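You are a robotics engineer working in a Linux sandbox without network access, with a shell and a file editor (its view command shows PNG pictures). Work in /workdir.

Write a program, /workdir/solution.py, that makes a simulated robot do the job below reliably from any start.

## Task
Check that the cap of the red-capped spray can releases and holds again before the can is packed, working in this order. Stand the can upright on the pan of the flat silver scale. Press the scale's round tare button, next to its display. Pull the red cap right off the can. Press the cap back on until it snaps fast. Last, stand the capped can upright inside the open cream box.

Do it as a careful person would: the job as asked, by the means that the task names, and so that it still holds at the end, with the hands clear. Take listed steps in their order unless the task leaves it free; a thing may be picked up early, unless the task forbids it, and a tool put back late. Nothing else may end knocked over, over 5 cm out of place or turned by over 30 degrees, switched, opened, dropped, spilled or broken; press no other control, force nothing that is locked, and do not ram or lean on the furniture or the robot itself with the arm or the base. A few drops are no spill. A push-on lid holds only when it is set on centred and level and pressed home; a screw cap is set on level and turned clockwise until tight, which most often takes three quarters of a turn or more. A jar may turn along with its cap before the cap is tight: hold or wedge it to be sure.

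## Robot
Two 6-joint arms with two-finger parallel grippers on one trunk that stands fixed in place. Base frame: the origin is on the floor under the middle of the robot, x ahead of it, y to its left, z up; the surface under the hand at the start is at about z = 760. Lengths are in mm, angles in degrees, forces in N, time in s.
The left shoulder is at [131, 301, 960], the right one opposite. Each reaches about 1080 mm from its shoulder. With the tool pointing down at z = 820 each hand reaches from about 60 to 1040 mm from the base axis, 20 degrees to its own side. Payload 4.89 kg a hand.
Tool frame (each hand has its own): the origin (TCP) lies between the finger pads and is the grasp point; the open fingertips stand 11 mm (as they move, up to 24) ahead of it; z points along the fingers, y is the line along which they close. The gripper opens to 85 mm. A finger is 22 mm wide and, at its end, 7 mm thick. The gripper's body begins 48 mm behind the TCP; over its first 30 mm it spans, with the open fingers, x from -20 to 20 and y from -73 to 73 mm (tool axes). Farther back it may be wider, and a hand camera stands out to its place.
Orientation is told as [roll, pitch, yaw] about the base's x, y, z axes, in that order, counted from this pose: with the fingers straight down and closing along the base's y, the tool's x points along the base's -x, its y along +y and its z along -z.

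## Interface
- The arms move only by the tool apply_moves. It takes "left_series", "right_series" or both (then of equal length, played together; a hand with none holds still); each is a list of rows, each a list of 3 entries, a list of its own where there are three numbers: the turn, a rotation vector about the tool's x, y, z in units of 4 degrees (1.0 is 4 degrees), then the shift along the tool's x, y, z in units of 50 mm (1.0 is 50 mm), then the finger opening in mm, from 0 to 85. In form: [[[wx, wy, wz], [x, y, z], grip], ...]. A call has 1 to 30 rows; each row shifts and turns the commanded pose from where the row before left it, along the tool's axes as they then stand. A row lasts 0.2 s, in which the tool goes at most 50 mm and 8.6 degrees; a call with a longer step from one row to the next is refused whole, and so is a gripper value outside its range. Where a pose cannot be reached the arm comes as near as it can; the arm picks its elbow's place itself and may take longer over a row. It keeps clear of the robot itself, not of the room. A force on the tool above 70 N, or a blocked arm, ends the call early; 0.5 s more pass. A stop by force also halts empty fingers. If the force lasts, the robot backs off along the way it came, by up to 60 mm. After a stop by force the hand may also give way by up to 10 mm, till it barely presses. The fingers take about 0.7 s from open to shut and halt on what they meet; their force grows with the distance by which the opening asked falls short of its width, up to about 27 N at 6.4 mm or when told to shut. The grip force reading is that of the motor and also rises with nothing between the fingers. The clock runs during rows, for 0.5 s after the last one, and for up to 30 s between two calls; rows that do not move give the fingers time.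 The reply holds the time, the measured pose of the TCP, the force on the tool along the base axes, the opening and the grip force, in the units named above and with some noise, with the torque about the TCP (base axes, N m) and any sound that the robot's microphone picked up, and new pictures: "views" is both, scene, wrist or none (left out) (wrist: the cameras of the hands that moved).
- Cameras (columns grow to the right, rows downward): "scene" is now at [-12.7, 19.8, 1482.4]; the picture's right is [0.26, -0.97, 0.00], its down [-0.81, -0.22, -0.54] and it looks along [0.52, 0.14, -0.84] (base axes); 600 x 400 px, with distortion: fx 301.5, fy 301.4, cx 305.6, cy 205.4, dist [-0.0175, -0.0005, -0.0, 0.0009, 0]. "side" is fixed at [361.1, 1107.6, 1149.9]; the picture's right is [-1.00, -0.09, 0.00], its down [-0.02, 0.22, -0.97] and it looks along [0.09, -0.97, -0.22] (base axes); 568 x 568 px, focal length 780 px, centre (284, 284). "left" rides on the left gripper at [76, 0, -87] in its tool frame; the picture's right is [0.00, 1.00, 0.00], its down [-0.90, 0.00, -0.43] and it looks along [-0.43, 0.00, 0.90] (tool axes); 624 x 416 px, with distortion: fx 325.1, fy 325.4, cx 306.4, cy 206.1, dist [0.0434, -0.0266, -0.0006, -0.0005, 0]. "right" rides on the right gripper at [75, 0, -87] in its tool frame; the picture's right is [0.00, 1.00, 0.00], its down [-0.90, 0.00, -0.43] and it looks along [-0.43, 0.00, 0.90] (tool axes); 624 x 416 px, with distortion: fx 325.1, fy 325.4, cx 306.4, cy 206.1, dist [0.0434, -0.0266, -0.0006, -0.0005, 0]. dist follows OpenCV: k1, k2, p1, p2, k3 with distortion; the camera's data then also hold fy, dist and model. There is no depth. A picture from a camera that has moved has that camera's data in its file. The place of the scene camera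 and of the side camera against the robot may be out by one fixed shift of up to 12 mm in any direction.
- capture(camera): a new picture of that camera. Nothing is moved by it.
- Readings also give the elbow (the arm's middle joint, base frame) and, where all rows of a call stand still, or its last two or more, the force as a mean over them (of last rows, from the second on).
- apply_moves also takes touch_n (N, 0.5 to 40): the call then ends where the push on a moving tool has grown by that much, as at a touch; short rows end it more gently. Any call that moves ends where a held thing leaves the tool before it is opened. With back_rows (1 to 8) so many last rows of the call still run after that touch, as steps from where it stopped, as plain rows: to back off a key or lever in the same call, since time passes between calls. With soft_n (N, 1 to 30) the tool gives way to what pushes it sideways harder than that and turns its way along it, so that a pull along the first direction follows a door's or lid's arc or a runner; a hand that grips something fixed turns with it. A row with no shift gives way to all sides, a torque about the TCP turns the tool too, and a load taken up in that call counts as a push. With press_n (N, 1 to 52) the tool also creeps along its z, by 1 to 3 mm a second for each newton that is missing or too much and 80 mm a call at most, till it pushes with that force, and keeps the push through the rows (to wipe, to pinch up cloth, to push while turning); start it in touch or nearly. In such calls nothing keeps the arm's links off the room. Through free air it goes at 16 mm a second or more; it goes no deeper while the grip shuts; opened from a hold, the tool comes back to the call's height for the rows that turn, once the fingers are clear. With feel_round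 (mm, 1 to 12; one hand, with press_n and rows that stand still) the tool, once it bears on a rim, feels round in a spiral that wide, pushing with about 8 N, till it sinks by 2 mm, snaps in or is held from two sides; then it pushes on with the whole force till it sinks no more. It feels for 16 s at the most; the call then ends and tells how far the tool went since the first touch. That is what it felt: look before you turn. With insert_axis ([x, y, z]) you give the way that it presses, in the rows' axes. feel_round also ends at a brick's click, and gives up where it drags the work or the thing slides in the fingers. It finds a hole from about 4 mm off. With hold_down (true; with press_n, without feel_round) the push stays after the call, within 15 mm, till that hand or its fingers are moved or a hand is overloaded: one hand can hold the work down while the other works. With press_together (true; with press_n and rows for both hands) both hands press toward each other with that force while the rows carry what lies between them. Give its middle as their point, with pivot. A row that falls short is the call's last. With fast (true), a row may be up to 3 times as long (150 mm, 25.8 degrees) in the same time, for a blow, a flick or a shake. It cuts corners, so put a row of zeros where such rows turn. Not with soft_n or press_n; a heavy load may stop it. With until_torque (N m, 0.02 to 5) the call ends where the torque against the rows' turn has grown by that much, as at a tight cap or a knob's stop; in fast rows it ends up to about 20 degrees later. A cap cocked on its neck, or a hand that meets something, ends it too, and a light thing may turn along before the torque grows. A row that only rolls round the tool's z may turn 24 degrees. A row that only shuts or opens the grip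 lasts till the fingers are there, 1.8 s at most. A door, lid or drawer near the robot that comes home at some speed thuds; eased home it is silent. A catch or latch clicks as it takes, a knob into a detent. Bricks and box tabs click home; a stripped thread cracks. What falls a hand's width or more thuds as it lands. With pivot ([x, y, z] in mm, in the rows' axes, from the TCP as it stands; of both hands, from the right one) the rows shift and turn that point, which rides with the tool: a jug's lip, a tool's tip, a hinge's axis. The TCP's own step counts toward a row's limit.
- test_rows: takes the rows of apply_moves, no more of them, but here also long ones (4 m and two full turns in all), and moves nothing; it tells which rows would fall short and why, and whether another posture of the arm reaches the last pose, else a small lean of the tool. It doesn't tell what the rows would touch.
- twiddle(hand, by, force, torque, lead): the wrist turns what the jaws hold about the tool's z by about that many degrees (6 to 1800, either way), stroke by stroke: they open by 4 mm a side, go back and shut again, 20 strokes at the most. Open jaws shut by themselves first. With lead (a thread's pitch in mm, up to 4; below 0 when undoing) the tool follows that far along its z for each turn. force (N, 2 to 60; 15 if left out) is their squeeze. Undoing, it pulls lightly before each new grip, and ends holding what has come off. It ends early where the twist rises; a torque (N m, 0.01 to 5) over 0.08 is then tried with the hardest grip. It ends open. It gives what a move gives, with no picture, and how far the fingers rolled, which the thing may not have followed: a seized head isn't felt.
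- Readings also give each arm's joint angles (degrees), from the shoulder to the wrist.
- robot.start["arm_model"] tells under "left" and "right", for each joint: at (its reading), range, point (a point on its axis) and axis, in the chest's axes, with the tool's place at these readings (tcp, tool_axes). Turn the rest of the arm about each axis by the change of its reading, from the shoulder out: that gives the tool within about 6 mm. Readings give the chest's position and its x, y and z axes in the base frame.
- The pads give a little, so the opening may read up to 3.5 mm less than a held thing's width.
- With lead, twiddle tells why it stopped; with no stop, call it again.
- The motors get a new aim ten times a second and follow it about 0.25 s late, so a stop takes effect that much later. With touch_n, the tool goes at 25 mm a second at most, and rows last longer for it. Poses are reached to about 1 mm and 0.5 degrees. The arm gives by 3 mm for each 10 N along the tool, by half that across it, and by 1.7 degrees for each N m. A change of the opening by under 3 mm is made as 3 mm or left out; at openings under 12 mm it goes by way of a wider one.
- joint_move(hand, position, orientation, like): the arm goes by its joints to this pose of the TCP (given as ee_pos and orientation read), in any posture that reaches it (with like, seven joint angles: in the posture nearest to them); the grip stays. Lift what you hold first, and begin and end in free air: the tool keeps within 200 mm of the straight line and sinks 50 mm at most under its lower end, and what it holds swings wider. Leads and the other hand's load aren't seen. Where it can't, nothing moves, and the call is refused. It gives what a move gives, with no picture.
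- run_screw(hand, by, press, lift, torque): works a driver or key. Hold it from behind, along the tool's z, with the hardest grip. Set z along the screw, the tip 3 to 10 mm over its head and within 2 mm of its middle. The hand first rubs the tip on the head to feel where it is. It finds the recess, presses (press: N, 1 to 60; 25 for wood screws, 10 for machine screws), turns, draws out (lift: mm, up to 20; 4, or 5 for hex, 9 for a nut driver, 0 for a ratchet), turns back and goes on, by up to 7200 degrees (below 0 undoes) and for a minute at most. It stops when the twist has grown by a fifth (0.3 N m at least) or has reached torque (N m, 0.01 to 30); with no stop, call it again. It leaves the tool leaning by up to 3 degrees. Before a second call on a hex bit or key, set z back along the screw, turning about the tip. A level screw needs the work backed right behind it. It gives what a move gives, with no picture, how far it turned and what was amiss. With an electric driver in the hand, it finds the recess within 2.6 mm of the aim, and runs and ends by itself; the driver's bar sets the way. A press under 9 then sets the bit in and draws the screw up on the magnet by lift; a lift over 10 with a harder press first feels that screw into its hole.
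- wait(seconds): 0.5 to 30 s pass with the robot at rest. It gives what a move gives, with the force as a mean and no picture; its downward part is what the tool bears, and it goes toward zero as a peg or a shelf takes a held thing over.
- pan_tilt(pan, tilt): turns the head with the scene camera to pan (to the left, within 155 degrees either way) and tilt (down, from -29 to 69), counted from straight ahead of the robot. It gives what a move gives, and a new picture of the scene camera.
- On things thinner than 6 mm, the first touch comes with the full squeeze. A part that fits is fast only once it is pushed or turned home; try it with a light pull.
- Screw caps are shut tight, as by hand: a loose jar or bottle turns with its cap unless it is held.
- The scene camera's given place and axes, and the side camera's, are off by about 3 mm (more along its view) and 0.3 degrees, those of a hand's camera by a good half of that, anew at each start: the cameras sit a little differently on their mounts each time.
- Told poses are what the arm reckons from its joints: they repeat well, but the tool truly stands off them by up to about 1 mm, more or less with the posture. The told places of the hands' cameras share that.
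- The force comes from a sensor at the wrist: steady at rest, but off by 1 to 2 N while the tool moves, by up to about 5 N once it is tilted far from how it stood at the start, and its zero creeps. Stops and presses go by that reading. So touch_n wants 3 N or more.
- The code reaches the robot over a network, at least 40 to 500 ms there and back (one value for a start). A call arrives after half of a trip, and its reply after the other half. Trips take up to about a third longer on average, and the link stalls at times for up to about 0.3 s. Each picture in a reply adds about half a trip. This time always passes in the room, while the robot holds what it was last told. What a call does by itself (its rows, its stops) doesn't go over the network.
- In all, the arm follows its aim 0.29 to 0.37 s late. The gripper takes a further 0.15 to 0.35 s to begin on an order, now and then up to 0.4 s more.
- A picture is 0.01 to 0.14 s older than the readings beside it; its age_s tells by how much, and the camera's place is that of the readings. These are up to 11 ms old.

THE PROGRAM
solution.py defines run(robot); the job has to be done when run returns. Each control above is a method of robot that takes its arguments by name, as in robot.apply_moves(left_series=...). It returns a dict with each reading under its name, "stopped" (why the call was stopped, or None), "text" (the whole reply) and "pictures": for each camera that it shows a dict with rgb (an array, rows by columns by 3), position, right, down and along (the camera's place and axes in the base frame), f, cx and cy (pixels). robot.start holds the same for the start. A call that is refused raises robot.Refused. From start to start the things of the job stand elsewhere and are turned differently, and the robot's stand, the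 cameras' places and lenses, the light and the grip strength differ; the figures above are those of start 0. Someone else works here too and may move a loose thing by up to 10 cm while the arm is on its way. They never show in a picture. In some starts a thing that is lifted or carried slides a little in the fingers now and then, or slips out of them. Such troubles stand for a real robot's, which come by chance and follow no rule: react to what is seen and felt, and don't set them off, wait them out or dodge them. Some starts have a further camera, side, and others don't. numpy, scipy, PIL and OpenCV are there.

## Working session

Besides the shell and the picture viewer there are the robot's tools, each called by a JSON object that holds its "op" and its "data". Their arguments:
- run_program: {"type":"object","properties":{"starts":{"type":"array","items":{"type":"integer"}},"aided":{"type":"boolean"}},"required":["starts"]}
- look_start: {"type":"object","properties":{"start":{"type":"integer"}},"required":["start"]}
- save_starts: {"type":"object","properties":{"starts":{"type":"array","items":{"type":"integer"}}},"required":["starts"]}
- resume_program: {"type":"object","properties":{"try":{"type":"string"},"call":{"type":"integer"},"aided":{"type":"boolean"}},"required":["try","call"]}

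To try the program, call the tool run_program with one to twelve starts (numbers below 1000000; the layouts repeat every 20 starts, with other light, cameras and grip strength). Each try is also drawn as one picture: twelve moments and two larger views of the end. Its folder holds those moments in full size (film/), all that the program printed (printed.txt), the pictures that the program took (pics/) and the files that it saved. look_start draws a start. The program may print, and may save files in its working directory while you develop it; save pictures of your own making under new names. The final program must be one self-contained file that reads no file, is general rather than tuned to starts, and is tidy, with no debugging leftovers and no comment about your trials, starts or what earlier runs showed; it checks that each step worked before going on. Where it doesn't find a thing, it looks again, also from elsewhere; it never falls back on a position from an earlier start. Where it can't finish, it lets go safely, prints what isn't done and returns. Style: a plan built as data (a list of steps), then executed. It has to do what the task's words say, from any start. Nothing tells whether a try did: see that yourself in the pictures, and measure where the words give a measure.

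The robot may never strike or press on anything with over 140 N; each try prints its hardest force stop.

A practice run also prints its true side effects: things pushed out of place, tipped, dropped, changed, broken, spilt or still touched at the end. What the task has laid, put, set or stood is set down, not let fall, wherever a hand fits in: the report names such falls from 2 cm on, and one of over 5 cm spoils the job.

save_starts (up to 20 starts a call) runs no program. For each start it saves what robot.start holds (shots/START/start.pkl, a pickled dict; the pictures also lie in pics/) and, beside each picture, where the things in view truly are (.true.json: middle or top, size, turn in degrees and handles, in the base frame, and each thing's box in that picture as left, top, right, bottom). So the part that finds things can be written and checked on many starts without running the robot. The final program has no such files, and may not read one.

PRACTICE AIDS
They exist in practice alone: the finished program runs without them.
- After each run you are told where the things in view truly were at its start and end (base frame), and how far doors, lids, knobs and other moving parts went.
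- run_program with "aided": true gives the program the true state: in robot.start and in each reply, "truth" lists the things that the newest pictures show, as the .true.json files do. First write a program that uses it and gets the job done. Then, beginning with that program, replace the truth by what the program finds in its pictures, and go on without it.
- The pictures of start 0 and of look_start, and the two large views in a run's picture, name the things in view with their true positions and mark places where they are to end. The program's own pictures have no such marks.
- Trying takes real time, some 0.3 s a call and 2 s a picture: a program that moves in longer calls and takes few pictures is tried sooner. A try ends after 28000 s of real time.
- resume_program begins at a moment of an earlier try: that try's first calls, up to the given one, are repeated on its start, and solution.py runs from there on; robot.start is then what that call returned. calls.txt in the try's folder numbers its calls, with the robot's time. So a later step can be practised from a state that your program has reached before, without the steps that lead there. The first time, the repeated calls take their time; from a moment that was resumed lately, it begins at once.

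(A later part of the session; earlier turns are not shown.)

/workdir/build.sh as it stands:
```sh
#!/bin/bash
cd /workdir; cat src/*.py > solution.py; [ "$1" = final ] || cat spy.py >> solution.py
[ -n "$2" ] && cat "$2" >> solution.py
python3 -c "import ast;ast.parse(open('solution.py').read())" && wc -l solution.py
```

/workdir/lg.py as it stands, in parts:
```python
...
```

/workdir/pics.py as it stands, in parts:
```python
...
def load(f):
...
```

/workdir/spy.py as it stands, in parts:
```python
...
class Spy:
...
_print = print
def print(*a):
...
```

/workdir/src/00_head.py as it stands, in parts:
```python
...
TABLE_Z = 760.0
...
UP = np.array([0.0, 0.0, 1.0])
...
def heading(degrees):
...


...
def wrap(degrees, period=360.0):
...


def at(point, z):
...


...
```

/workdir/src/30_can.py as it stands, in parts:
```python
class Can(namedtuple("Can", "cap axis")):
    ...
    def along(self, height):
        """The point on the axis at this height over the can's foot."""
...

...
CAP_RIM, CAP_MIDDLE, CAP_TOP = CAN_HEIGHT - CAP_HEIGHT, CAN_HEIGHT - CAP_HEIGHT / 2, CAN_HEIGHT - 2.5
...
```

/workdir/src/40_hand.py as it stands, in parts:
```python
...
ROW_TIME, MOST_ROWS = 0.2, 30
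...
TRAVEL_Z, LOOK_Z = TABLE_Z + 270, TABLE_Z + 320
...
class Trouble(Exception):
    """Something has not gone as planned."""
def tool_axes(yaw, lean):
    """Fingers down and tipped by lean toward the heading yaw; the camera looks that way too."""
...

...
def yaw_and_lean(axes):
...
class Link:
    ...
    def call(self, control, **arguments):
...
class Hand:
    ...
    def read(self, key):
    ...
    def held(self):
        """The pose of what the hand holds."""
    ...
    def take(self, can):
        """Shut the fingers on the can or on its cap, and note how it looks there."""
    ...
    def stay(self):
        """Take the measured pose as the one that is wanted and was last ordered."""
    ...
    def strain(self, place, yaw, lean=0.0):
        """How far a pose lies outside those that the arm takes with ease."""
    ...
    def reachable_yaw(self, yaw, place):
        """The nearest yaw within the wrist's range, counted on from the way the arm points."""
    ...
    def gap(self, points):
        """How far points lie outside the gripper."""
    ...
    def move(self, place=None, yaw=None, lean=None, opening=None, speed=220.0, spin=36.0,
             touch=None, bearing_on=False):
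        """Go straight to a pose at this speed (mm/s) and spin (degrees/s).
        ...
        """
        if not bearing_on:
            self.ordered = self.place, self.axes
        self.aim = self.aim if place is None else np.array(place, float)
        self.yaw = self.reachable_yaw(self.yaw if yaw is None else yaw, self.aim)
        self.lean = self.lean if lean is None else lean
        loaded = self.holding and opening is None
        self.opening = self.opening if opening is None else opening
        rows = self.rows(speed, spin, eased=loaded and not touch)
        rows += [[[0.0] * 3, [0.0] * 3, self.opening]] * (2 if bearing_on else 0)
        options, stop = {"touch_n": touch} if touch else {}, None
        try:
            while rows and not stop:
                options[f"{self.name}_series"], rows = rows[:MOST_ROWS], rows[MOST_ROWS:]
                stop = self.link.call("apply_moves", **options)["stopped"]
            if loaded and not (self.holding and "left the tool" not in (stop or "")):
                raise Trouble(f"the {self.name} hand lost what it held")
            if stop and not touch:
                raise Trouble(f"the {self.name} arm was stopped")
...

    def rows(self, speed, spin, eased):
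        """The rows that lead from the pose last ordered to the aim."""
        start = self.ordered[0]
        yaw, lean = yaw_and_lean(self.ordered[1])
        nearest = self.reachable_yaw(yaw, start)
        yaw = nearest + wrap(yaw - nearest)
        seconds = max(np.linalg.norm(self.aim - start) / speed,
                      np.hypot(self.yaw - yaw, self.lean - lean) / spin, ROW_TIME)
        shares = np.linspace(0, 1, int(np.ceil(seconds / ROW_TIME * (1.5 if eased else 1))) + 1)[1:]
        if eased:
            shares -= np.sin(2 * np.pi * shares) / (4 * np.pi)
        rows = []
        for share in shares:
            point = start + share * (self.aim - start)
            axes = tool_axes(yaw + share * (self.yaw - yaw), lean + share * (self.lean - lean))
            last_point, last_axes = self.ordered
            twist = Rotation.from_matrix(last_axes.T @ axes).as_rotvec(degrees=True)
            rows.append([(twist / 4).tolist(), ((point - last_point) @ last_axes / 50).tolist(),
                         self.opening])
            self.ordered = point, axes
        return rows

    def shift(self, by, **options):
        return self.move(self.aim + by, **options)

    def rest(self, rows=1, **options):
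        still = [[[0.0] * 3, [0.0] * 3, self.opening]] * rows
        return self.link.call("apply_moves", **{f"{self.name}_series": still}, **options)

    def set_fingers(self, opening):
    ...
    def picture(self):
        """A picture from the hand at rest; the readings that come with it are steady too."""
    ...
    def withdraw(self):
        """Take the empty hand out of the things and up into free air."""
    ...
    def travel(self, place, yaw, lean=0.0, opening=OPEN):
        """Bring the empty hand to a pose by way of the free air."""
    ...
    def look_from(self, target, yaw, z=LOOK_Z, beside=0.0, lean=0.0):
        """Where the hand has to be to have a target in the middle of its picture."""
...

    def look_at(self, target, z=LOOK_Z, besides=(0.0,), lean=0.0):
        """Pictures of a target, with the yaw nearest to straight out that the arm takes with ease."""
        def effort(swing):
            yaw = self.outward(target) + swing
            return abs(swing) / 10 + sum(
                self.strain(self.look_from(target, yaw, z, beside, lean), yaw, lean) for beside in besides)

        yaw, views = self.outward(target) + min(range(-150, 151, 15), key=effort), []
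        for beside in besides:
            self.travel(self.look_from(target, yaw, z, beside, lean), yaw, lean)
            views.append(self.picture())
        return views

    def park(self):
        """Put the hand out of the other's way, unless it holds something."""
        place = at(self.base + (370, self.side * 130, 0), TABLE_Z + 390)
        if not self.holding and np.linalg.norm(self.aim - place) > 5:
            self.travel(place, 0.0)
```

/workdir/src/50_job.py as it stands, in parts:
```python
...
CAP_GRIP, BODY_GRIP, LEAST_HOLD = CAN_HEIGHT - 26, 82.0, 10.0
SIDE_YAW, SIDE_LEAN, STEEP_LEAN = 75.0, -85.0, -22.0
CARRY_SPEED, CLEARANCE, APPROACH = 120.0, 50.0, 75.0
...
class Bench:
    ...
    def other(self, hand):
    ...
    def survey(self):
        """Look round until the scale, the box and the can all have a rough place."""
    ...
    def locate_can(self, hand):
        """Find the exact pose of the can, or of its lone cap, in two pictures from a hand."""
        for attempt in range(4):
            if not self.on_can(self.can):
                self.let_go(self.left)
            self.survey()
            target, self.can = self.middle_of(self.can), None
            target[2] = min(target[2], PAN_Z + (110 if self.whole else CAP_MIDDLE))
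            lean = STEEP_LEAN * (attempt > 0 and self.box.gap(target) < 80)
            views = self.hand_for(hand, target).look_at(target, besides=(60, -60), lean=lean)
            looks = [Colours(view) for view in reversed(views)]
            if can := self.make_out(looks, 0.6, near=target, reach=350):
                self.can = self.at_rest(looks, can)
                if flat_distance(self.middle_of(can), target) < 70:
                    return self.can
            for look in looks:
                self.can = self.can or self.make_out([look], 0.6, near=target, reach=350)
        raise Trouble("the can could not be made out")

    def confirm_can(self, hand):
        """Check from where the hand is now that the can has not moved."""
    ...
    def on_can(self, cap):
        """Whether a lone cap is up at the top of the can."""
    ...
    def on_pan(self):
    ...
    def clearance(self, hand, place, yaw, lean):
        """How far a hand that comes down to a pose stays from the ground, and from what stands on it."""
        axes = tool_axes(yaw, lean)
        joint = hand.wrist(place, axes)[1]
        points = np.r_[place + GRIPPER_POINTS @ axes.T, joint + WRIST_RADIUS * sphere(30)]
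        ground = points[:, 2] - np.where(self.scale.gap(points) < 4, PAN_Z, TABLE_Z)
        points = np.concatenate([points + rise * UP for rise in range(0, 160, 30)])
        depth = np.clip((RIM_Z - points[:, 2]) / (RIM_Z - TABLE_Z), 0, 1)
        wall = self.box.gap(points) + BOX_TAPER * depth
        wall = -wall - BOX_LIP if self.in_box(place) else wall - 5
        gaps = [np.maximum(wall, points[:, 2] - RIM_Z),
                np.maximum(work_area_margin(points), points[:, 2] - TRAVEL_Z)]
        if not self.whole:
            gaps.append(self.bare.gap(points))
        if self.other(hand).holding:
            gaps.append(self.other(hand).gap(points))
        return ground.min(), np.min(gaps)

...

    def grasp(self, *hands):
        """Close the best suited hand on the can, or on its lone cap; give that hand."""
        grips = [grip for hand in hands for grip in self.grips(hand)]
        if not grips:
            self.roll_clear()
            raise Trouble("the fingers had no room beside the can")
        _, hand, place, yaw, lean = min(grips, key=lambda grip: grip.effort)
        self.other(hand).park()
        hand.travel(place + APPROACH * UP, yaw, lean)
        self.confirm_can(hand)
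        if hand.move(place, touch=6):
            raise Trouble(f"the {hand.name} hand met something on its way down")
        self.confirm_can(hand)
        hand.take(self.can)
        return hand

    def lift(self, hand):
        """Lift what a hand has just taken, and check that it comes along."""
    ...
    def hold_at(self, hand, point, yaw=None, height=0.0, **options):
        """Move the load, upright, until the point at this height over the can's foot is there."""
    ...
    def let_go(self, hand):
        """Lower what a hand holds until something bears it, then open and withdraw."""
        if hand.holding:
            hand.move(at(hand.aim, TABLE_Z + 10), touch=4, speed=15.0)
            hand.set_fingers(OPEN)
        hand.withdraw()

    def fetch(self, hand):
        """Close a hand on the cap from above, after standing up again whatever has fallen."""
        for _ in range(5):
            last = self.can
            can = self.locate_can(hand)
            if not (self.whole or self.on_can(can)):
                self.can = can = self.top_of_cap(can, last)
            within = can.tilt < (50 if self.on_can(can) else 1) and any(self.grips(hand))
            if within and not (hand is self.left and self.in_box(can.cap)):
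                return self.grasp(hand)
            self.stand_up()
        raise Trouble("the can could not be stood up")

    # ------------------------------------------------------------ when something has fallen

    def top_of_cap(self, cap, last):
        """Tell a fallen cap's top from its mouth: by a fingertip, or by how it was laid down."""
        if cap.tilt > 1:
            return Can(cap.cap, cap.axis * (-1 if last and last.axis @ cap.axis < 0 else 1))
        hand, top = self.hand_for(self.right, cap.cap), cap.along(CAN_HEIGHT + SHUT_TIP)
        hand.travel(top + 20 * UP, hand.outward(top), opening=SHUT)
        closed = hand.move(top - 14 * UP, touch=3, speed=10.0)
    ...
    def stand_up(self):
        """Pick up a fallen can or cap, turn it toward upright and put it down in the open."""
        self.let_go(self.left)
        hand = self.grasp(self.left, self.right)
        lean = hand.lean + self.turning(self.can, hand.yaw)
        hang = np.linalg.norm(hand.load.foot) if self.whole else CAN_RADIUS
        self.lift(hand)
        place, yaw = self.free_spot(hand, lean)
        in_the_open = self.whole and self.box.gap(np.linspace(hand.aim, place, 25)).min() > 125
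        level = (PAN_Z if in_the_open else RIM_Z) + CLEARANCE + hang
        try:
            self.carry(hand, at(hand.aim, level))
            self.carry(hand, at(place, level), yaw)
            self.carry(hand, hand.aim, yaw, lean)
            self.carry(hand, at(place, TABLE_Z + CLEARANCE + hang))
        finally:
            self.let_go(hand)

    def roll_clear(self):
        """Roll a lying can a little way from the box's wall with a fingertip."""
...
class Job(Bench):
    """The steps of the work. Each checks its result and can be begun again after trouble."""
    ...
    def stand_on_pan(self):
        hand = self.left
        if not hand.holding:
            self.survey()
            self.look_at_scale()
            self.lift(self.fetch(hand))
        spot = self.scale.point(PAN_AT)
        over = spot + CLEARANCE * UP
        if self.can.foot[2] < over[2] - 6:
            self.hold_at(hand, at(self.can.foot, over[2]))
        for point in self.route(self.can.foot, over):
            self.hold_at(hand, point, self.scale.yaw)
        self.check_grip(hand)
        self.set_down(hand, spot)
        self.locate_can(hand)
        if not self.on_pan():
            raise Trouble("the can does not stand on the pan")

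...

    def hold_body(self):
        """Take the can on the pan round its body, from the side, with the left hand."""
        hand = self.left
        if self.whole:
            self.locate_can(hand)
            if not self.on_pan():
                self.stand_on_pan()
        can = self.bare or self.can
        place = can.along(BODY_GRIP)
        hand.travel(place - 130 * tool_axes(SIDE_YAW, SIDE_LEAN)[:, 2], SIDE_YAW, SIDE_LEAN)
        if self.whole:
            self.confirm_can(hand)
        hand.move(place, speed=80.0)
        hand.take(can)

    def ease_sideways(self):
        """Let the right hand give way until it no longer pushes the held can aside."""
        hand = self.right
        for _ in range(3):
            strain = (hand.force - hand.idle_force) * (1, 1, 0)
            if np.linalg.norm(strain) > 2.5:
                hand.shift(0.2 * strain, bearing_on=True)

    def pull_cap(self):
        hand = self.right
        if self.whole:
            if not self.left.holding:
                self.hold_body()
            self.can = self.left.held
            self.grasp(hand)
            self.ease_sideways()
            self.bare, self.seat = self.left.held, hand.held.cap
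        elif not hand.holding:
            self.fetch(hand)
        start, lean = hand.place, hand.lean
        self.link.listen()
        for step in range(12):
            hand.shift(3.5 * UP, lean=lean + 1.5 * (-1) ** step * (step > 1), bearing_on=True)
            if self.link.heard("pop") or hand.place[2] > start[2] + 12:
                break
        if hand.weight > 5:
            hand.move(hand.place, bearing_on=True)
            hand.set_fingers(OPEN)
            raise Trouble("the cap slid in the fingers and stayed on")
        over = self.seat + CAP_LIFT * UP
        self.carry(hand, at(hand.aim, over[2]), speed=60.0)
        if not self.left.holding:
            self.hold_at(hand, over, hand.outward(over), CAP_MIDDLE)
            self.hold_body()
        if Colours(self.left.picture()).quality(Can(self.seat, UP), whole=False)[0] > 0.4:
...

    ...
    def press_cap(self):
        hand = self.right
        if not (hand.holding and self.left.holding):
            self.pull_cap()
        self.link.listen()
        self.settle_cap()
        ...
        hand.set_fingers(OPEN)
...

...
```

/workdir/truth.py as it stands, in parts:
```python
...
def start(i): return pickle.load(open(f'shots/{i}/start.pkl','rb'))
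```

```bash
cd /workdir && cat kin.py t_grip.py; sed -n 46,52p runs/012_start3/calls.txt | cut -c1-400; python3 -c "
import pickle,numpy as np
s=pickle.load(open('shots/3/start.pkl','rb'))
np.set_printoptions(suppress=True,precision=2)
for k,v in s['arm_model']['right'].items(): print(k,np.array(v))
print(s['right_joint angles'], s['right_ee_pos'], s['chest position'])
"
```

```text
import numpy as np
from scipy.spatial.transform import Rotation as Rot
from scipy.optimize import least_squares
R0=np.diag([-1.,1,-1])
def fk(m,q,chest=(0,0,960)):
    R=np.eye(3); t=np.zeros(3); pts=[]
    for a,p,ax,qq in zip(m['at'],m['point'],m['axis'],q):
        p=np.array(p); pts.append(R@p+t+chest)
        Rj=Rot.from_rotvec(np.array(ax)*np.radians(qq-a)).as_matrix()
        t=R@(p-Rj@p)+t; R=R@Rj
    return R@np.array(m['tcp'])+t+chest, R@np.array(m['tool_axes']).T, np.array(pts)
def ik(m,p,R,q0):
    idx=[0,1,3,4,5,6]
    def full(x):
        q=np.zeros(7); q[idx]=x; return q
    def f(x):
        pp,RR,_=fk(m,full(x))
        return np.r_[pp-p,300*Rot.from_matrix(RR@R.T).as_rotvec()]
    r=least_squares(f,np.array(q0)[idx])
    return full(r.x),np.linalg.norm(r.fun)
def tool(az,lean):
    """tool leaning by lean degrees from straight down toward azimuth az; camera (x) on the side it leans to (up)"""
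    return Rot.from_euler('z',az,degrees=True).as_matrix()@Rot.from_euler('y',-lean,degrees=True).as_matrix()@np.diag([1.,-1,-1])
def path(m,p0,R0_,p1,R1,q,n=12):
    rv=Rot.from_matrix(R1@R0_.T).as_rotvec()
    for k in range(1,n+1):
        s=k/n
        q,e=ik(m,p0+(p1-p0)*s,Rot.from_rotvec(rv*s).as_matrix()@R0_,q)
    return q,e
import pickle,time,json,numpy as np
import solution as S
from solution import *
class R: pass
def job(k):
    r=R(); r.start=pickle.load(open(f'shots/{k}/start.pkl','rb')); j=Job(r)
    T={}
    import glob
    for f in glob.glob(f'shots/{k}/pics/*.true.json'):
        d=json.load(open(f)); d=d['things'] if isinstance(d,dict) else d
        for x in d: T[x['name']]=x
    b=T['A-marked box']; s=T.get('kitchen scale',{'centre':[500,270]}); c=T['penetrating oil can']
    j.box=Flat(*(b.get('centre') or b['top'])[:2],b['yaw'],BOX,1); j.scale=Flat(*s['centre'][:2],0.0,SCALE,1)
    j.can=Can(at(c['centre'],913),UP); return j
def best(j,*hs):
    g=[x for h in hs for x in j.grips(h)]
    if not g: return None
    b=min(g,key=lambda x:x.effort); return f"{b.hand.name[0]} e{b.effort:.0f} yaw{b.yaw:.0f}({wrap(b.yaw-b.hand.outward(b.place)):.0f}) lean{b.lean} z{b.place[2]:.0f}"
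if __name__=='__main__':
  for k in range(20):
    j=job(k); t=time.time(); a=best(j,j.left)
    j.can=Can(j.scale.point(PAN_AT)+CAP_MIDDLE*UP,UP); b=best(j,j.right)
    j.can=Can(at(j.box.middle,916),UP); c=best(j,j.right)
    j.can=Can(at(j.box.middle,796)+65*heading(j.box.yaw),heading(j.box.yaw)); d=best(j,j.left,j.right)
    t1=time.time()-t; t=time.time()
    sp=[(np.round(p[:2]).tolist(),round(y)) for p,y in (j.free_spot(h,-85) for h in (j.left,j.right))]
    print(k,a,'|',b,'|',c,'|',d,'|',sp,f'{t1:.1f} {time.time()-t:.1f}')
46 92.9 s apply_moves
47 94.0 s apply_moves
48 99.2 s apply_moves
49 101.8 s wait
50 103.0 s apply_moves
51 105.6 s wait
52 106.7 s apply_moves
at [26.18 18.25  0.   77.77 95.97 89.94 26.19]
range [[-170.  170.]
 [ -95.  112.]
 [   0.    0.]
 [   2.  164.]
 [ -66.  273.]
 [-170.  170.]
 [-175.  175.]]
point [[  60.  -420.     0. ]
 [  -0.9 -296.2    0. ]
 [  -0.9 -296.2    0. ]
 [ 176.4 -355.   403.6]
 [ 526.2 -183.   362.5]
 [ 470.2  -69.   362.5]
 [ 559.8  -24.9  262.4]]
axis [[ 0.    0.    1.  ]
 [-0.44  0.9   0.  ]
 [ 0.    0.    0.  ]
 [-0.44  0.9   0.  ]
 [ 0.44 -0.9   0.  ]
 [-0.9  -0.44  0.  ]
 [-0.    0.   -1.  ]]
slides [False False False False False False False]
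tcp [559.6 -24.8 120.4]
tool_axes [[-1.  0.  0.]
 [ 0.  1.  0.]
 [-0.  0. -1.]]
[26.2, 18.3, 0.0, 77.8, 96.0, 89.9, 26.2] [559.5, -24.8, 1080.5] [0.1, -0.0, 960.0]
```

```bash
cd /workdir && python3 lg.py 012_start2 47 72 250; echo; python3 lg.py 012_start4 47 100 250; grep -rn "test_rows" *.py x/*.py | head
```

```text
47 appl l take>picture t107 [518.8,269.9,859] [0.8,85.1,75.9] F [-0.6,3.6,0.6] g 65.7 42.1 || can [519,269,859] 0 lid [519,269,931] 0 box [531,-390] 98.0
   = refine_can Can[518.4,264.3,923.6] ax[0,-0,1] [[1.01,0]]
48 appl r grasp>travel t112 [518.4,269.2,1028.3] [0,0.1,-14.9] F [0.2,-0.3,0] g 85.3 0.1 
49 appl r grasp>travel t113 [519.2,268.8,1004.6] [0.1,0.2,-14.9] F [0.4,0.3,0.3] g 85.3 0.0 
50 appl r confirm_can>picture t114 [519.3,268.9,1004.4] [0.2,0.1,-14.9] F [0.2,0,0] g 85.3 0.1 
   = refine_can xy Can[517.2,268.8,931] ax[0,-0,1] [[0.93,0.31]]
51 appl r pull_cap>grasp t119 [519.3,269.1,928] [-0.3,-0.2,-15.2] F [0.1,0.5,0.5] g 85.3 0.1 
52 appl r confirm_can>picture t120 [519.3,269.1,928.2] [-0.3,-0.2,-15.2] F [0.2,0.4,0.2] g 85.3 0.1 
   = refine_can xy Can[516.4,269.2,931] ax[0,-0,1] [[0.89,0.31]]
53 appl r take>set_fingers t122 [519.2,269.1,928.3] [-0.3,-0.3,-15.3] F [0.2,0.6,2.4] g 65.7 42.6 
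54 appl r take>picture t124 [519.2,269.1,928.3] [-0.3,-0.2,-15.3] F [0.1,-0.2,2.2] g 65.7 42.2 || can [519,269,859] 0 lid [518,269,931] 0 box [531,-390] 98.0
   = refine_can Can[514.7,269.3,935.3] ax[0,0,1] [[0.97,0]]
55 appl r pull_cap t126 [519.4,269,931.9] [-0.2,-0.3,-15.2] F [0.4,0,-0.3] g 65.7 42.6 heard: pop || can [519,269,859] 0 lid [519,269,934] 0 box [531,-390] 98.0
56 appl r pull_cap t129 [518.2,270,1005.3] [-0.2,0.2,-15.2] F [0.8,0.4,-1.2] g 65.7 42.5 || can [519,269,859] 0 lid [518,270,1008] 0 box [531,-390] 98.0
57 appl l pull_cap>picture t130 [518.7,269.8,858.9] [0.7,85.1,75.8] F [-0.2,3.5,0.3] g 65.7 42.4 
!! FAULT cap [510,294,1006] -15 0
58 appl r settle_cap>hold_at t132 [510,293.4,1006] [0.1,-0.3,-14.9] F [0.1,0.1,-0.9] g 65.7 42.5 || can [518,269,859] 0 lid [509,294,1009] 0 box [531,-390] 98.0
59 appl r hold_at>set_fingers t133 [510.1,293.4,1006.1] [0.2,-0.3,-14.9] F [0,0.1,-0.4] g 72.4 0.0 heard: thud || can [519,269,859] 0 lid [369,543,790] 164 box [531,-390] 98.0
60 appl r hold_at>withdraw t134 [510.4,294.1,1029.8] [0.2,0.2,-14.9] F [0.2,0.2,-0.6] g 72.4 0.0 
61 appl r hold_at>set_fingers t136 [510.3,294,1030.3] [0.2,0.2,-14.9] F [0.1,0.2,-0.6] g 0.0 30.2 
!! press the cap back on: dropped on purpose
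62 wait r regroup t139 [510.3,294,1030.3] [0.2,0.2,-14.9] F [0,0.1,-1] g 0.0 30.5 
63 appl r look_at>travel t142 [448.3,295.3,1073.5] [-0.3,0,48.6] F [0.8,-0.6,-0.1] g 84.8 0.1 
!! press the cap back on: the right hand fell short of its aim
64 wait r regroup t145 [448.4,295.3,1073.5] [-0.3,0,48.6] F [0.5,-0.4,-0.1] g 84.8 0.1 
65 appl l locate_can>let_go t146 [518.7,269.8,858.9] [0.7,85.1,75.8] F [-0.2,3.5,0.4] g 65.7 42.6 
!! press the cap back on: the left hand fell short of its aim
66 wait l regroup t149 [518.8,269.9,858.9] [0.8,85.1,75.9] F [-0.3,2.8,1] g 65.7 42.3 
67 appl l locate_can>let_go t150 [518.7,269.8,858.9] [0.7,85.1,75.8] F [-0.1,2.9,0.3] g 65.7 42.8 
!! press the cap back on: the left hand fell short of its aim
68 wait l regroup t153 [518.8,269.9,858.9] [0.8,85.1,75.9] F [-0.3,3.1,0.6] g 65.7 42.3 
69 appl l locate_can>let_go t154 [518.8,269.9,858.9] [0.7,85.1,75.8] F [-0.1,2.8,0.3] g 65.7 42.6 
!! press the cap back on: the left hand fell short of its aim
70 wait l regroup t157 [518.8,269.9,858.9] [0.8,85.1,75.9] F [-0.1,2.5,0.5] g 65.7 42.8 
71 appl l locate_can>let_go t158 [518.7,269.9,858.9] [0.7,85.1,75.8] F [-0.1,3.9,0.4] g 65.7 42.2 
!! press the cap back on: the left hand fell short of its aim
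72 wait l regroup t161 [518.8,269.9,858.9] [0.7,85.1,75.8] F [-0.3,3.7,0.2] g 65.7 42.9 

47 appl l take>picture t100 [566.5,320.3,860] [-1.7,84.8,73.2] F [0.4,1.5,0.6] g 65.7 19.3 || can [566,320,859] 0 lid [566,320,931] 0 box [523,-148] -85.0
   = refine_can Can[565.2,319.2,924.4] ax[-0,0,1] [[1.04,0]]
48 appl r grasp>travel t106 [554.9,243.5,1040.2] [-0.1,-31.8,-13.8] F [-0.5,0.9,-1.2] g 85.1 0.0 
!! pull the cap off: the right hand fell short of its aim
49 wait r regroup t109 [555.1,243.3,1040.4] [-0.1,-31.8,-13.8] F [-0.1,0.7,-1.2] g 85.1 0.0 
50 appl r grasp>travel t114 [566.1,319.6,1029.8] [-0.3,-30,128.4] F [0,-2.3,-1.7] g 85.1 0.0 || can [566,320,859] 0 lid [567,320,931] 0 box [523,-148] -85.0
51 appl r grasp>travel t115 [565.8,320.2,1003.4] [-0.2,-30.1,128.3] F [0.3,-1.4,-0.8] g 85.1 0.2 || can [566,320,859] 0 lid [566,320,931] 0 box [523,-148] -85.0
52 appl r confirm_can>picture t116 [565.9,320.1,1003.5] [-0.2,-30.1,128.3] F [0.1,-1.6,-1.1] g 85.1 0.0 
   = refine_can xy Can[569.5,317.3,931] ax[-0,0,1] [[0.82,0.2]]
53 appl r pull_cap>grasp t120 [565.7,319.5,928] [0.2,-29.7,128.1] F [0.1,-1.4,-0.9] g 85.1 0.1 
54 appl r confirm_can>picture t121 [565.7,319.5,928.1] [0.2,-29.7,128.1] F [0,-1.8,-0.8] g 85.1 0.1 
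   = refine_can xy Can[568.2,319.1,931] ax[-0,0,1] [[0.64,0.63]]
55 appl r take>set_fingers t124 [566.4,319.6,928.7] [0.2,-29.8,128.1] F [-0.8,-3,2.3] g 65.7 19.9 || can [566,320,859] 0 lid [567,320,931] 0 box [523,-148] -85.0
56 appl r take>picture t125 [566.4,319.7,928.7] [0.2,-29.9,128.1] F [-1.6,-2.4,3] g 65.7 19.9 
   = refine_can Can[572.5,314.4,936.4] ax[0,0,1] [[0.98,0]]
57 appl r pull_cap t126 [566.1,319.9,929.2] [0.2,-29.7,128.1] F [2.3,-0.8,-8.2] g 65.7 19.6 || can [566,320,859] 0 lid [566,320,931] 0 box [523,-148] -85.0
58 appl r pull_cap t128 [566.4,320.4,934.9] [0.3,-29.9,128] F [0,-2,-1.4] g 65.7 19.4 heard: pop || can [567,320,859] 0 lid [567,320,937] 0 box [523,-148] -85.0
59 appl r pull_cap t131 [565.8,319.3,1006.3] [0.3,-29.9,128] F [-0.2,-2,-1.5] g 65.7 20.0 || can [567,320,859] 0 lid [566,320,1009] 0 box [523,-148] -85.0
60 appl l pull_cap>picture t132 [566.6,320,860] [-0.7,84.8,74.2] F [0.6,0.2,0.7] g 65.7 19.6 
!! FAULT cap [558,305,1006] 128 30
61 appl r settle_cap>hold_at t133 [557.8,305.1,1005.5] [-0.5,-30,128.4] F [0,-1.4,-1.8] g 65.7 19.4 || can [567,320,859] 0 lid [558,305,1008] 0 box [523,-148] -85.0
62 appl r hold_at>set_fingers t135 [557.7,305.1,1005.7] [-0.5,-30,128.4] F [0.1,-1.4,-1.3] g 72.9 0.0 || can [567,320,859] 0 lid [554,297,933] 40 box [523,-148] -85.0
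63 appl r hold_at>withdraw t136 [557.4,305.1,1029.7] [0,-30.3,128.2] F [0.2,-2,-1.5] g 72.9 0.1 
64 appl r hold_at>set_fingers t138 [557.5,304.9,1030] [0.1,-30.1,128.1] F [0,-1.7,-1.7] g 0.0 15.3 || can [567,319,859] 0 lid [554,297,933] 40 box [523,-148] -85.0
!! press the cap back on: dropped on purpose
65 wait r regroup t140 [557.5,304.9,1030] [0.1,-30.1,128.1] F [-0.1,-1.7,-1.4] g 0.0 15.2 
66 appl r look_at>travel t144 [486.9,308.3,1079.3] [0,-0.3,55.5] F [0.2,-0.4,-0.3] g 85.1 0.1 || can [566,319,859] 0 lid [554,297,933] 40 box [523,-148] -85.0
67 appl r look_at>picture t145 [486.7,308.3,1079.5] [0,-0.3,55.6] F [0.4,-0.4,-0.1] g 85.1 0.1 
68 appl r look_at>travel t146 [569.2,252.2,1080.3] [-0.1,-0.1,55.5] F [0,-0.6,-0.5] g 85.1 0.0 || can [567,319,859] 0 lid [554,297,933] 40 box [523,-148] -85.0
!! press the cap back on: the right hand fell short of its aim
69 wait r regroup t149 [568.7,252.2,1080.2] [-0.1,0,55.6] F [0.1,-0.2,-0.2] g 85.1 0.0 
70 appl l locate_can>let_go t150 [566.8,319.8,860] [-0.2,84.8,74.8] F [0.1,-0.1,3.4] g 65.7 19.2 TOUCH 
71 appl l let_go>set_fingers t152 [566.8,319.8,860] [-0.3,84.8,74.6] F [0.1,0.8,0.6] g 84.8 0.1 
72 appl l let_go>withdraw t154 [600,444.9,871.3] [-0.3,84.8,74.7] F [-0.3,-0.3,0] g 85.1 0.1 
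73 appl l let_go>withdraw t156 [601.6,444.9,1029.7] [3.9,84.7,78.9] F [-0.1,0.5,-0.8] g 85.1 0.1 
74 appl r park>travel t160 [428.3,-549.6,1150] [0,-0.3,0] F [-0.2,-0.2,0.1] g 85.1 0.0 
75 appl l park>travel t164 [430.2,550.6,1150.1] [0,0,-0.2] F [0.7,-0.4,1.5] g 85.1 0.0 
76 pan_ l locate_can>survey t166 [430,550.8,1149.6] [0,0.1,-0.1] F [0.2,0,0.7] g 84.8 0.1 
   = find_can Can[559.8,292.7,935.7] ax[-0.35,-0.57,0.74] [[0.87,0]]
77 appl r look_at>travel t171 [492.9,297.2,1082.3] [0.2,0.1,54.7] F [0,-0.6,-0.5] g 85.1 0.0 
78 appl r look_at>picture t172 [492.9,296.3,1082.6] [0.3,0,54.6] F [-0.1,-0.2,-0.8] g 85.1 0.1 
79 appl r look_at>travel t174 [588.4,228.4,1080.6] [0,-0.1,55.1] F [-0.2,-0.4,-0.2] g 85.1 0.0 
80 appl r look_at>picture t175 [588.3,228.6,1080.2] [0,-0.1,55] F [-0.2,-0.3,-0.5] g 85.1 0.0 
   = find_can Can[555.8,294.6,938.2] ax[-0.31,-0.57,0.76] [[0.95,0],[0.94,0]]
81 appl r grasp>travel t178 [556.3,296.1,1030] [0,-9.7,61.8] F [-0.1,-1,-0.7] g 85.1 0.0 
82 appl r grasp>travel t179 [557.1,296.3,1011.3] [-0.1,-10.3,61.5] F [-0.1,-0.9,-0.6] g 85.1 0.0 
83 appl r confirm_can>picture t180 [556.9,296.3,1011] [0,-10.2,61.5] F [0.1,-0.9,-0.3] g 85.1 0.1 
   = refine_can xy Can[555.3,293.7,938.2] ax[-0.31,-0.57,0.76] [[0.91,0]]
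84 appl r fetch>grasp t184 [557,296.2,935.2] [0,-10.2,61.5] F [-0.1,-0.3,-0.5] g 85.1 0.1 
85 appl r confirm_can>picture t186 [557,296.2,935.5] [0,-10.2,61.5] F [-0.1,-0.5,-0.3] g 85.1 0.0 
   = refine_can xy Can[555.1,293.1,938.2] ax[-0.31,-0.57,0.76] [[0.99,0]]
86 appl r take>set_fingers t188 [556.8,296.3,935.7] [0,-10.2,61.5] F [-0.5,-0.4,-0.1] g 66.0 19.8 || can [567,319,859] 0 lid [557,297,932] 39 box [523,-148] -85.0
87 appl r take>picture t189 [556.8,296.3,935.7] [0,-10.2,61.5] F [-0.6,-0.1,-0.1] g 66.0 20.1 
   = refine_can Can[557.6,292.6,937.5] ax[-0.31,-0.57,0.76] [[0.98,0]]
88 appl r press_cap>pull_cap t191 [556.7,296.2,939.3] [0,-10.2,61.5] F [-0.5,-0.6,-1.2] g 66.0 19.1 || can [567,319,859] 0 lid [557,297,936] 39 box [523,-148] -85.0
89 appl r press_cap>pull_cap t192 [556.9,296.3,942.8] [0,-10.2,61.5] F [0,-1,-0.7] g 66.0 19.8 || can [567,319,859] 0 lid [557,297,939] 39 box [523,-148] -85.0
90 appl r press_cap>pull_cap t194 [556.6,295.9,945.7] [0,-11.3,61.5] F [0.2,-1.6,-1.5] g 66.0 19.1 || can [567,319,859] 0 lid [557,296,942] 41 box [523,-148] -85.0
91 appl r press_cap>pull_cap t196 [556.8,296,949.6] [-0.1,-8.7,61.5] F [-0.2,-1,-1.1] g 66.0 18.8 || can [567,319,859] 0 lid [557,296,946] 38 box [523,-148] -85.0
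92 appl r press_cap>pull_cap t198 [556.7,296.4,1006.2] [0,-8.4,61.9] F [0.1,-0.8,-0.6] g 66.0 19.2 || can [567,319,859] 0 lid [557,297,1002] 38 box [523,-148] -85.0
93 appl r pull_cap>hold_at t200 [558.5,300.2,1005.1] [0.2,-0.3,60.7] F [0.4,0.4,0] g 66.0 19.6 || can [567,319,859] 0 lid [558,300,1002] 30 box [523,-148] -85.0
!! press the cap back on: the right hand fell short of its aim
94 wait r regroup t202 [558.6,300.3,1004.6] [0.2,-0.3,60.7] F [0,-0.3,-0.2] g 66.0 19.8 || can [567,319,859] 0 lid [558,300,1001] 30 box [523,-148] -85.0
95 appl r press_cap>pull_cap t204 [557.5,300.3,1008.2] [-0.2,-0.5,60.7] F [-0.1,-0.4,-0.4] g 66.0 19.5 || can [567,319,859] 0 lid [558,300,1005] 30 box [523,-148] -85.0
96 appl r press_cap>pull_cap t206 [557.8,299.3,1011] [-0.2,-0.5,60.7] F [0.1,0.2,-0.4] g 66.0 19.3 || can [567,319,859] 0 lid [558,299,1007] 30 box [523,-148] -85.0
97 appl r press_cap>pull_cap t207 [557.8,300.3,1015.1] [-0.3,-1.5,60.7] F [0.4,0.1,-0.4] g 66.0 19.4 || can [567,319,859] 0 lid [558,300,1011] 31 box [523,-148] -85.0
98 appl r press_cap>pull_cap t209 [556.8,298.5,1016.1] [-0.1,-0.8,60.7] F [0.2,-0.4,0] g 66.0 19.3 || can [567,319,859] 0 lid [557,298,1012] 30 box [523,-148] -85.0
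99 appl r press_cap>pull_cap t210 [556.7,298.9,1019.4] [-0.3,-3.6,60.7] F [-0.2,-0.5,-0.8] g 66.0 20.0 || can [567,319,859] 0 lid [557,299,1015] 33 box [523,-148] -85.0
100 appl r press_cap>pull_cap t212 [558.1,299.5,1005.6] [0.2,-1.8,60.7] F [0.3,-0.8,0.1] g 66.0 19.0 || can [567,319,859] 0 lid [558,299,1002] 31 box [523,-148] -85.0
```

```bash
cd /workdir && cat > x/tr.py <<'EOF'

def run(robot):
    global _F
    _F = open("log.txt", "w")
    sp = Spy(robot)
    j = Job(sp)
    h = j.right
    import time
    for yaw, lean in ((-14, 25), (58, 10), (58, -40), (200, 10)):
        h.stay()
        h.aim, h.yaw, h.lean = np.array([517., 320, 1030]), yaw, lean
        rows = h.rows(900, 150, False)
        h.aim = np.array([517., 320, 930])
        rows += h.rows(900, 150, False)
        t = time.time()
        r = robot.test_rows(right_series=rows)
        _print(yaw, lean, len(rows), time.time() - t, {k: v for k, v in r.items() if k not in ("truth",)})
    h.stay()
    h.aim, h.yaw, h.lean = np.array([517., 320, 1030]), -14, 25
    r = robot.apply_moves(right_series=h.rows(220, 36, False))
    _print(r["text"], r["stopped"], r.keys())
EOF
./build.sh dev x/tr.py
```

```text
1473 solution.py
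```

{"op": "resume_program", "data": {"try": "runs/012_start3", "call": 47, "aided": true}}

```text
start 3: the program ran to its end; ended at 99 s after 5 calls; force stops 0; side effects: lubricant is still touched; picture: runs/013_start3/film.png
truly, at the start (base frame, mm): penetrating oil can middle [363.0, 116.0, 841.0], turned -39.0 degrees; kitchen scale pan top [518.0, 320.0, 778.0], turned -90.0 degrees; kitchen scale tare button middle [414.0, 265.0, 779.0], slid to -0.0 (shut 0.0, open 2.0); lid middle [363.0, 116.0, 913.0], turned -39.0 degrees; A-marked box rear latch middle [599.0, -300.0, 911.0], turned to 165.0 degrees (shut 0.0, open 165.0); A-marked box front latch middle [335.0, -202.0, 911.0], turned to 165.0 degrees (shut 0.0, open 165.0); grey latch tongue middle [608.0, -304.0, 904.0], turned to 0.0 degrees (shut 0.0, open 20.0); grey latch tongue middle [326.0, -198.0, 904.0], turned to 0.0 degrees (shut 0.0, open 20.0); A-marked box middle [467.0, -251.0, 848.0], turned -21.0 degrees; kitchen scale middle [500.0, 320.0, 769.0], turned -90.0 degrees
truly, at the end (base frame, mm): penetrating oil can middle [517.0, 319.0, 859.0], turned 6.0 degrees; kitchen scale pan top [518.0, 320.0, 778.0], turned -90.0 degrees; kitchen scale tare button middle [414.0, 265.0, 779.0], slid to -0.0 (shut 0.0, open 2.0); lid middle [517.0, 319.0, 931.0], turned 6.0 degrees; kitchen scale middle [500.0, 320.0, 769.0], turned -90.0 degrees; loading pin middle [840.0, 320.0, 855.0], turned -70.0 degrees
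truly, parts that move: kitchen scale tare button slides from 0 (shut) to 2 (open) mm: -0 at the start, -0 to 1.1 on the way, -0 at the end; A-marked box rear latch turns from 0 (shut) to 165 (open) degrees: 165 at the start, 165 to 165 on the way, 165 at the end; A-marked box front latch turns from 0 (shut) to 165 (open) degrees: 165 at the start, 165 to 165 on the way, 165 at the end; grey latch tongue turns from 0 (shut) to 20 (open) degrees: 0 at the start, 0 to 0 on the way, 0 at the end; grey latch tongue turns from 0 (shut) to 20 (open) degrees: 0 at the start, 0 to 0 on the way, 0 at the end
 'pictures': {}}
58 -40 6 0.4979374408721924 {'stopped': None, 'text': 'right hand would fall short: row 4, 5, 6 (row 4: joint 3 at its end (1 is at the shoulder); short by 11.0 mm and 1.0 degrees; no clear posture reaches the last pose from here)', 'right hand would fall short': 'row 4, 5, 6 (row 4: joint 3 at its end (1 is at the shoulder); short by 11.0 mm and 1.0 degrees; no clear posture reaches the last pose from here)', 'pictures': {}}
200 10 8 0.42440032958984375 {'stopped': None, 'text': 'right hand would fall short: row 7, 8 (row 7: joint 3 at its end (1 is at the shoulder); short by 43.0 mm and 9.0 degrees; no clear posture reaches the last pose from here; it does with the tool turned by [13.0, -6.0, -2.0] degrees about the base axes)', 'right hand would fall short': 'row 7, 8 (row 7: joint 3 at its end (1 is at the shoulder); short by 43.0 mm and 9.0 degrees; no clear posture reaches the last pose from here; it does with the tool turned by [13.0, -6.0, -2.0] degrees about the base axes)', 'pictures': {}}
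clock: 99.2
left_ee_pos: [516.9, 320.7, 860.0]
left_orientation: [-0.8, 84.9, 74.3]
left_ft_force: [3.6, -2.4, 4.6]
left_wrist_torque: [0.65, -0.08, -0.55]
left_finger_gap: 65.7
left_grasp_force: 43.7
left_joint angles: [-28.9, 38.9, 0.0, 103.5, 59.6, 44.0, 5.2]
left_elbow: [296.9, 543.0, 1290.8]
right_ee_pos: [511.7, 261.6, 1038.6]
right_orientation: [0.0, -23.5, -13.2]
right_ft_force: [-0.4, -0.5, -0.1]
right_wrist_torque: [0.06, -0.1, 0.02]
right_finger_gap: 85.1
right_grasp_force: 0.0
right_joint angles: [53.3, 42.8, 0.0, 51.4, 104.0, 111.4, 64.7]
right_elbow: [227.3, -184.1, 1271.9]
right hand out of reach, approached as far as the arm can: row 20 (row 20: the arm would meet the other arm; short by 17.0 mm and 1.0 degrees)
right joints allow a turn about the tool's z of: [110.0, -240.0]
chest position: [0.1, 0.1, 960.0]
chest axes: [[1.0, 0.0001, 0.0], [-0.0001, 1.0, 0.0], [0.0, 0.0, 1.0]]
head pan, tilt: [-10.5, 51.0] None dict_keys(['stopped', 'text', 'clock', 'left_ee_pos', 'left_orientation', 'left_ft_force', 'left_wrist_torque', 'left_finger_gap', 'left_grasp_force', 'left_joint angles', 'left_elbow', 'right_ee_pos', 'right_orientation', 'right_ft_force', 'right_wrist_torque', 'right_finger_gap', 'right_grasp_force', 'right_joint angles', 'right_elbow', 'right hand out of reach, approached as far as the arm can', "right joints allow a turn about the tool's z of", 'chest position', 'chest axes', 'head pan, tilt', 'truth', 'pictures'])
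```

```bash
cd /workdir && head -c 1200 runs/013_start3/printed.txt; python3 - <<'EOF'
import re
p='src/40_hand.py'; s=open(p).read()
old=s[s.index("        rows = self.rows(speed, spin, eased=loaded and not touch)"):s.index("        options, stop = ")]
new='''        rows = self.rows(self.ordered, (self.aim, self.yaw, self.lean), speed, spin, loaded and not touch)
        rows += [self.still_row()] * (2 if bearing_on else 0)
        self.ordered = self.aim, tool_axes(self.yaw, self.lean)
'''
s=s.replace(old,new)
old=s[s.index("    def rows(self, speed, spin, eased):"):s.index("    def shift(self, by")]
new='''    def rows(self, start, end, speed, spin, eased=False):
        """The rows that lead from a place with its tool axes to a pose."""
        yaw, lean = yaw_and_lean(start[1])
        nearest = self.reachable_yaw(yaw, start[0])
        first = np.r_[start[0], nearest + wrap(yaw - nearest), lean]
        way = np.hstack(end) - first
        seconds = max(np.linalg.norm(way[:3]) / speed, np.linalg.norm(way[3:]) / spin, ROW_TIME)
        shares = np.linspace(0, 1, int(np.ceil(seconds / ROW_TIME * (1.5 if eased else 1))) + 1)[1:]
        if eased:
            shares -= np.sin(2 * np.pi * shares) / (4 * np.pi)
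        stages = [start] + [(pose[:3], tool_axes(*pose[3:])) for pose in first + shares[:, None] * way]
        return [[(Rotation.from_matrix(axes.T @ next_axes).as_rotvec(degrees=True) / 4).tolist(),
                 ((next_place - place) @ axes / 50).tolist(), self.opening]
                for (place, axes), (next_place, next_axes) in zip(stages, stages[1:])]

    def still_row(self):
        return [[0.0] * 3, [0.0] * 3, self.opening]

    def can_travel(self, places, yaw, lean):
        """Whether the arm could go by way of the free air to these places, one after the other."""
        self.withdraw()
        start, rows = (self.place, self.axes), []
        for place in (at(places[0], max(places[0][2], TRAVEL_Z)), *places):
            yaw = self.reachable_yaw(yaw, place)
            rows += self.rows(start, (place, yaw, lean), 750.0, 120.0)
            start = place, tool_axes(yaw, lean)
        return "fall short" not in self.link.call("test_rows", **{f"{self.name}_series": rows})["text"]

'''
s=s.replace(old,new)
s=s.replace('''        still = [[[0.0] * 3, [0.0] * 3, self.opening]] * rows
        return self.link.call("apply_moves", **{f"{self.name}_series": still}, **options)
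''','''        return self.link.call("apply_moves", **{f"{self.name}_series": [self.still_row()] * rows}, **options)
''')
old=s[s.index("    def look_at(self, target"):s.index("    def park(self)")]
new='''    def look_at(self, target, z=LOOK_Z, besides=(0.0,), lean=0.0):
        """Pictures of a target, with the yaw nearest to straight out that the arm takes with ease."""
        def stations(yaw):
            return [self.look_from(target, yaw, z, beside, lean) for beside in besides]

        def effort(yaw):
            return abs(yaw - outward) / 10 + sum(self.strain(place, yaw, lean) for place in stations(yaw))

        outward, views = self.outward(target), []
        for yaw in sorted(outward + np.arange(-150, 151, 15), key=effort):
            if self.can_travel(stations(yaw), yaw, lean):
                for place in stations(yaw):
                    self.travel(place, yaw, lean)
                    views.append(self.picture())
                return views
        raise Trouble(f"the {self.name} hand cannot look there")

'''
s=s.replace(old,new)
open(p,'w').write(s)

p='src/50_job.py'; s=open(p).read()
s=s.replace('''            gaps.append(self.other(hand).gap(points))
''','''            gaps.append(3 * self.other(hand).gap(points))
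''')
s=s.replace('''        for attempt in range(4):
            if not self.on_can(self.can):
                self.let_go(self.left)
            self.survey()
''','''        self.let_go(self.left)
        for attempt in range(4):
            self.survey()
''')
old=s[s.index("    def grasp(self, *hands):"):s.index("        hand.travel(place + APPROACH * UP, yaw, lean)")]
new='''    def choose_grip(self, *hands):
        """The easiest grip that one of these hands can get to, or None."""
        grips = sorted((grip for hand in hands for grip in self.grips(hand)), key=lambda grip: grip.effort)
        for grip in grips[:40]:
            self.other(grip.hand).park()
            if grip.hand.can_travel([grip.place], grip.yaw, grip.lean):
                return grip
        return None

    def grasp(self, *hands):
        """Close the best suited hand on the can, or on its lone cap; give that hand."""
        grip = self.choose_grip(*hands)
        if not grip:
            raise Trouble("no hand can get at the can")
        _, hand, place, yaw, lean = grip
'''
s=s.replace(old,new)
s=s.replace('''        if hand.holding:
            hand.move(at(hand.aim, TABLE_Z + 10), touch=4, speed=15.0)
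''','''        if hand.holding:
            self.other(hand).park()
            hand.move(at(hand.aim, TABLE_Z + 10), touch=4, speed=15.0)
''')
old=s[s.index("    def fetch(self, hand):"):s.index("    # ------------------------------------------------------------ when something has fallen")]
new='''    def make_ready(self, hand):
        """See to it that the can, or its lone cap, stands upright where this hand can take it."""
        for _ in range(5):
            last = self.can
            can = self.locate_can(hand)
            if not (self.whole or self.on_can(can)):
                self.can = can = self.top_of_cap(can, last)
            if can.tilt < 1 and self.choose_grip(hand):
                return
            if self.choose_grip(self.left, self.right):
                self.stand_up()
            elif self.whole and can.tilt > 45:
                self.roll_clear()
        raise Trouble("the can could not be stood up")

    def fetch(self, hand):
        self.make_ready(hand)
        self.lift(self.grasp(hand))

'''
s=s.replace(old,new)
s=s.replace('''        self.let_go(self.left)
        hand = self.grasp(self.left, self.right)
''','''        hand = self.grasp(self.left, self.right)
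''')
s=s.replace("self.lift(self.fetch(hand))","self.fetch(hand)")
old=s[s.index("    def hold_body(self):"):s.index("    def ease_sideways(self):")]
new='''    def hold_body(self):
        """Take the can on the pan round its body, from the side, with the left hand."""
        hand = self.left
        can = self.bare or self.can
        place = can.along(BODY_GRIP)
        self.right.park()
        hand.travel(place - 130 * tool_axes(SIDE_YAW, SIDE_LEAN)[:, 2], SIDE_YAW, SIDE_LEAN)
        if self.whole:
            self.confirm_can(hand)
        hand.move(place + 40 * heading(SIDE_YAW), speed=80.0)
        if hand.move(place, touch=6):
            raise Trouble("the left hand met something beside the can")
        hand.take(can)

    def take_cap(self):
        """Have the left hand hold the can's body and the right one the cap, wherever that is."""
        if self.whole:
            self.locate_can(self.left)
            if not self.on_pan():
                self.stand_on_pan()
        else:
            self.make_ready(self.right)
        self.hold_body()
        self.grasp(self.right)
        self.ease_sideways()
        if self.whole:
            self.bare, self.seat = self.left.held, self.right.held.cap

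'''
s=s.replace(old,new)
old=s[s.index("        if self.whole:\n            if not self.left.holding:\n                self.hold_body()"):s.index("        start, lean = hand.place, hand.lean")]
new='''        if not (hand.holding and self.left.holding):
            self.take_cap()
'''
s=s.replace(old,new)
s=s.replace('''        if not self.left.holding:
            self.hold_at(hand, over, hand.outward(over), CAP_MIDDLE)
            self.hold_body()
''','')
open(p,'w').write(s)
EOF
sed -n '/def pull_cap/,/def settle_cap/p' src/50_job.py; diff <(sed -n '/def hold_body/,/def pull_cap/p' src_v1/50_job.py) /dev/null | head -50
```

```text
-14 25 6 0.6919651031494141 {'stopped': None, 'text': 'right hand would fall short: row 5, 6 (row 5: the arm would meet the other arm; short by 59.0 mm and 1.0 degrees; no clear posture reaches the last pose from here; it does with the tool turned by [12.0, 8.0, 5.0] degrees about the base axes)', 'right hand would fall short': 'row 5, 6 (row 5: the arm would meet the other arm; short by 59.0 mm and 1.0 degrees; no clear posture reaches the last pose from here; it does with the tool turned by [12.0, 8.0, 5.0] degrees about the base axes)', 'pictures': {}}
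58 10 6 0.43350672721862793 {'stopped': None, 'text': 'every row is in reach', 'every row is in reach': '', 'pictures': {}}
58 -40 6 0.4979374408721924 {'stopped': None, 'text': 'right hand would fall short: row 4, 5, 6 (row 4: joint 3 at its end (1 is at the shoulder); short by 11.0 mm and 1.0 degrees; no clear posture reaches the last pose from here)', 'right hand would fall short': 'row 4, 5, 6 (row 4: joint 3 at its end (1 is at the shoulder); short by 11.0 mm and 1.0 degrees; no clear posture reaches the last pose from here)', 'pictures': {}}
200 10 8 0.42440032958984375 {'stopped': None, 'text': 'right hand would fall short:    def pull_cap(self):
        hand = self.right
        if not (hand.holding and self.left.holding):
            self.take_cap()
        start, lean = hand.place, hand.lean
        self.link.listen()
        for step in range(12):
            hand.shift(3.5 * UP, lean=lean + 1.5 * (-1) ** step * (step > 1), bearing_on=True)
            if self.link.heard("pop") or hand.place[2] > start[2] + 12:
                break
        if hand.weight > 5:
            hand.move(hand.place, bearing_on=True)
            hand.set_fingers(OPEN)
            raise Trouble("the cap slid in the fingers and stayed on")
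        over = self.seat + CAP_LIFT * UP
        self.carry(hand, at(hand.aim, over[2]), speed=60.0)
        if Colours(self.left.picture()).quality(Can(self.seat, UP), whole=False)[0] > 0.4:
            raise Trouble("the cap is still on the can")

    def settle_cap(self):
1,101d0
<     def hold_body(self):
<         """Take the can on the pan round its body, from the side, with the left hand."""
<         hand = self.left
<         self.locate_can(hand)
<         if not self.on_pan():
<             self.stand_on_pan()
<         place = self.can.along(BODY_GRIP)
<         hand.travel(place - 130 * tool_axes(SIDE_YAW, SIDE_LEAN)[:, 2], SIDE_YAW, SIDE_LEAN)
<         self.confirm_can(hand)
<         hand.move(place, speed=80.0)
<         hand.take(self.can)
< 
<     def hold_cap(self):
<         """Take the cap of the held can with the right hand, free of sideways strain."""
<         hand = self.right
<         self.can = self.left.held
<         place, yaw, lean = self.grip_from_above(hand, self.can)
<         if np.linalg.norm(hand.aim - place) > 20:
<             hand.travel(place + 75 * UP, yaw, lean)
<             self.confirm_can(hand)
<         self.descend(hand, place)
<         hand.rest(2)
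<         hand.take(self.can)
<         for _ in range(3):
<             strain = (hand.force - hand.idle_force) * (1, 1, 0)
<             if np.linalg.norm(strain) > 2.5:
<                 hand.shift(0.2 * strain, bearing_on=True)
< 
<     def settle_cap(self):
<         """Lower the held cap onto the can, giving way to the dome until it sits in the middle."""
<         hand, seat = self.right, self.seat
<         self.hold_at(hand, seat + 25 * UP, height=CAP_MIDDLE, speed=60.0)
<         hand.check_load()
<         self.hold_at(hand, seat + 14 * UP, height=CAP_MIDDLE, speed=60.0)
<         self.hold_at(hand, seat - 12 * UP, height=CAP_MIDDLE, speed=6.0, touch=3)
<         for _ in range(14):
<             push = hand.force - hand.idle_force
<             if push[2] > 3 and np.linalg.norm(push[:2]) < 0.25 * push[2] + 0.5:
<                 break
<             hand.shift(at(0.4 * push, -1.5 * (push[2] < 5)), bearing_on=True)
< 
<     def cap_holds(self):
<         """Try the cap with a light pull."""
<         hand = self.right
<         for _ in range(12):
<             hand.shift(0.7 * UP, bearing_on=True)
<             if hand.weight > LIGHT_PULL or self.link.heard("pop"):
<                 break
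<         return hand.weight > LIGHT_PULL and not self.link.heard("pop")
```

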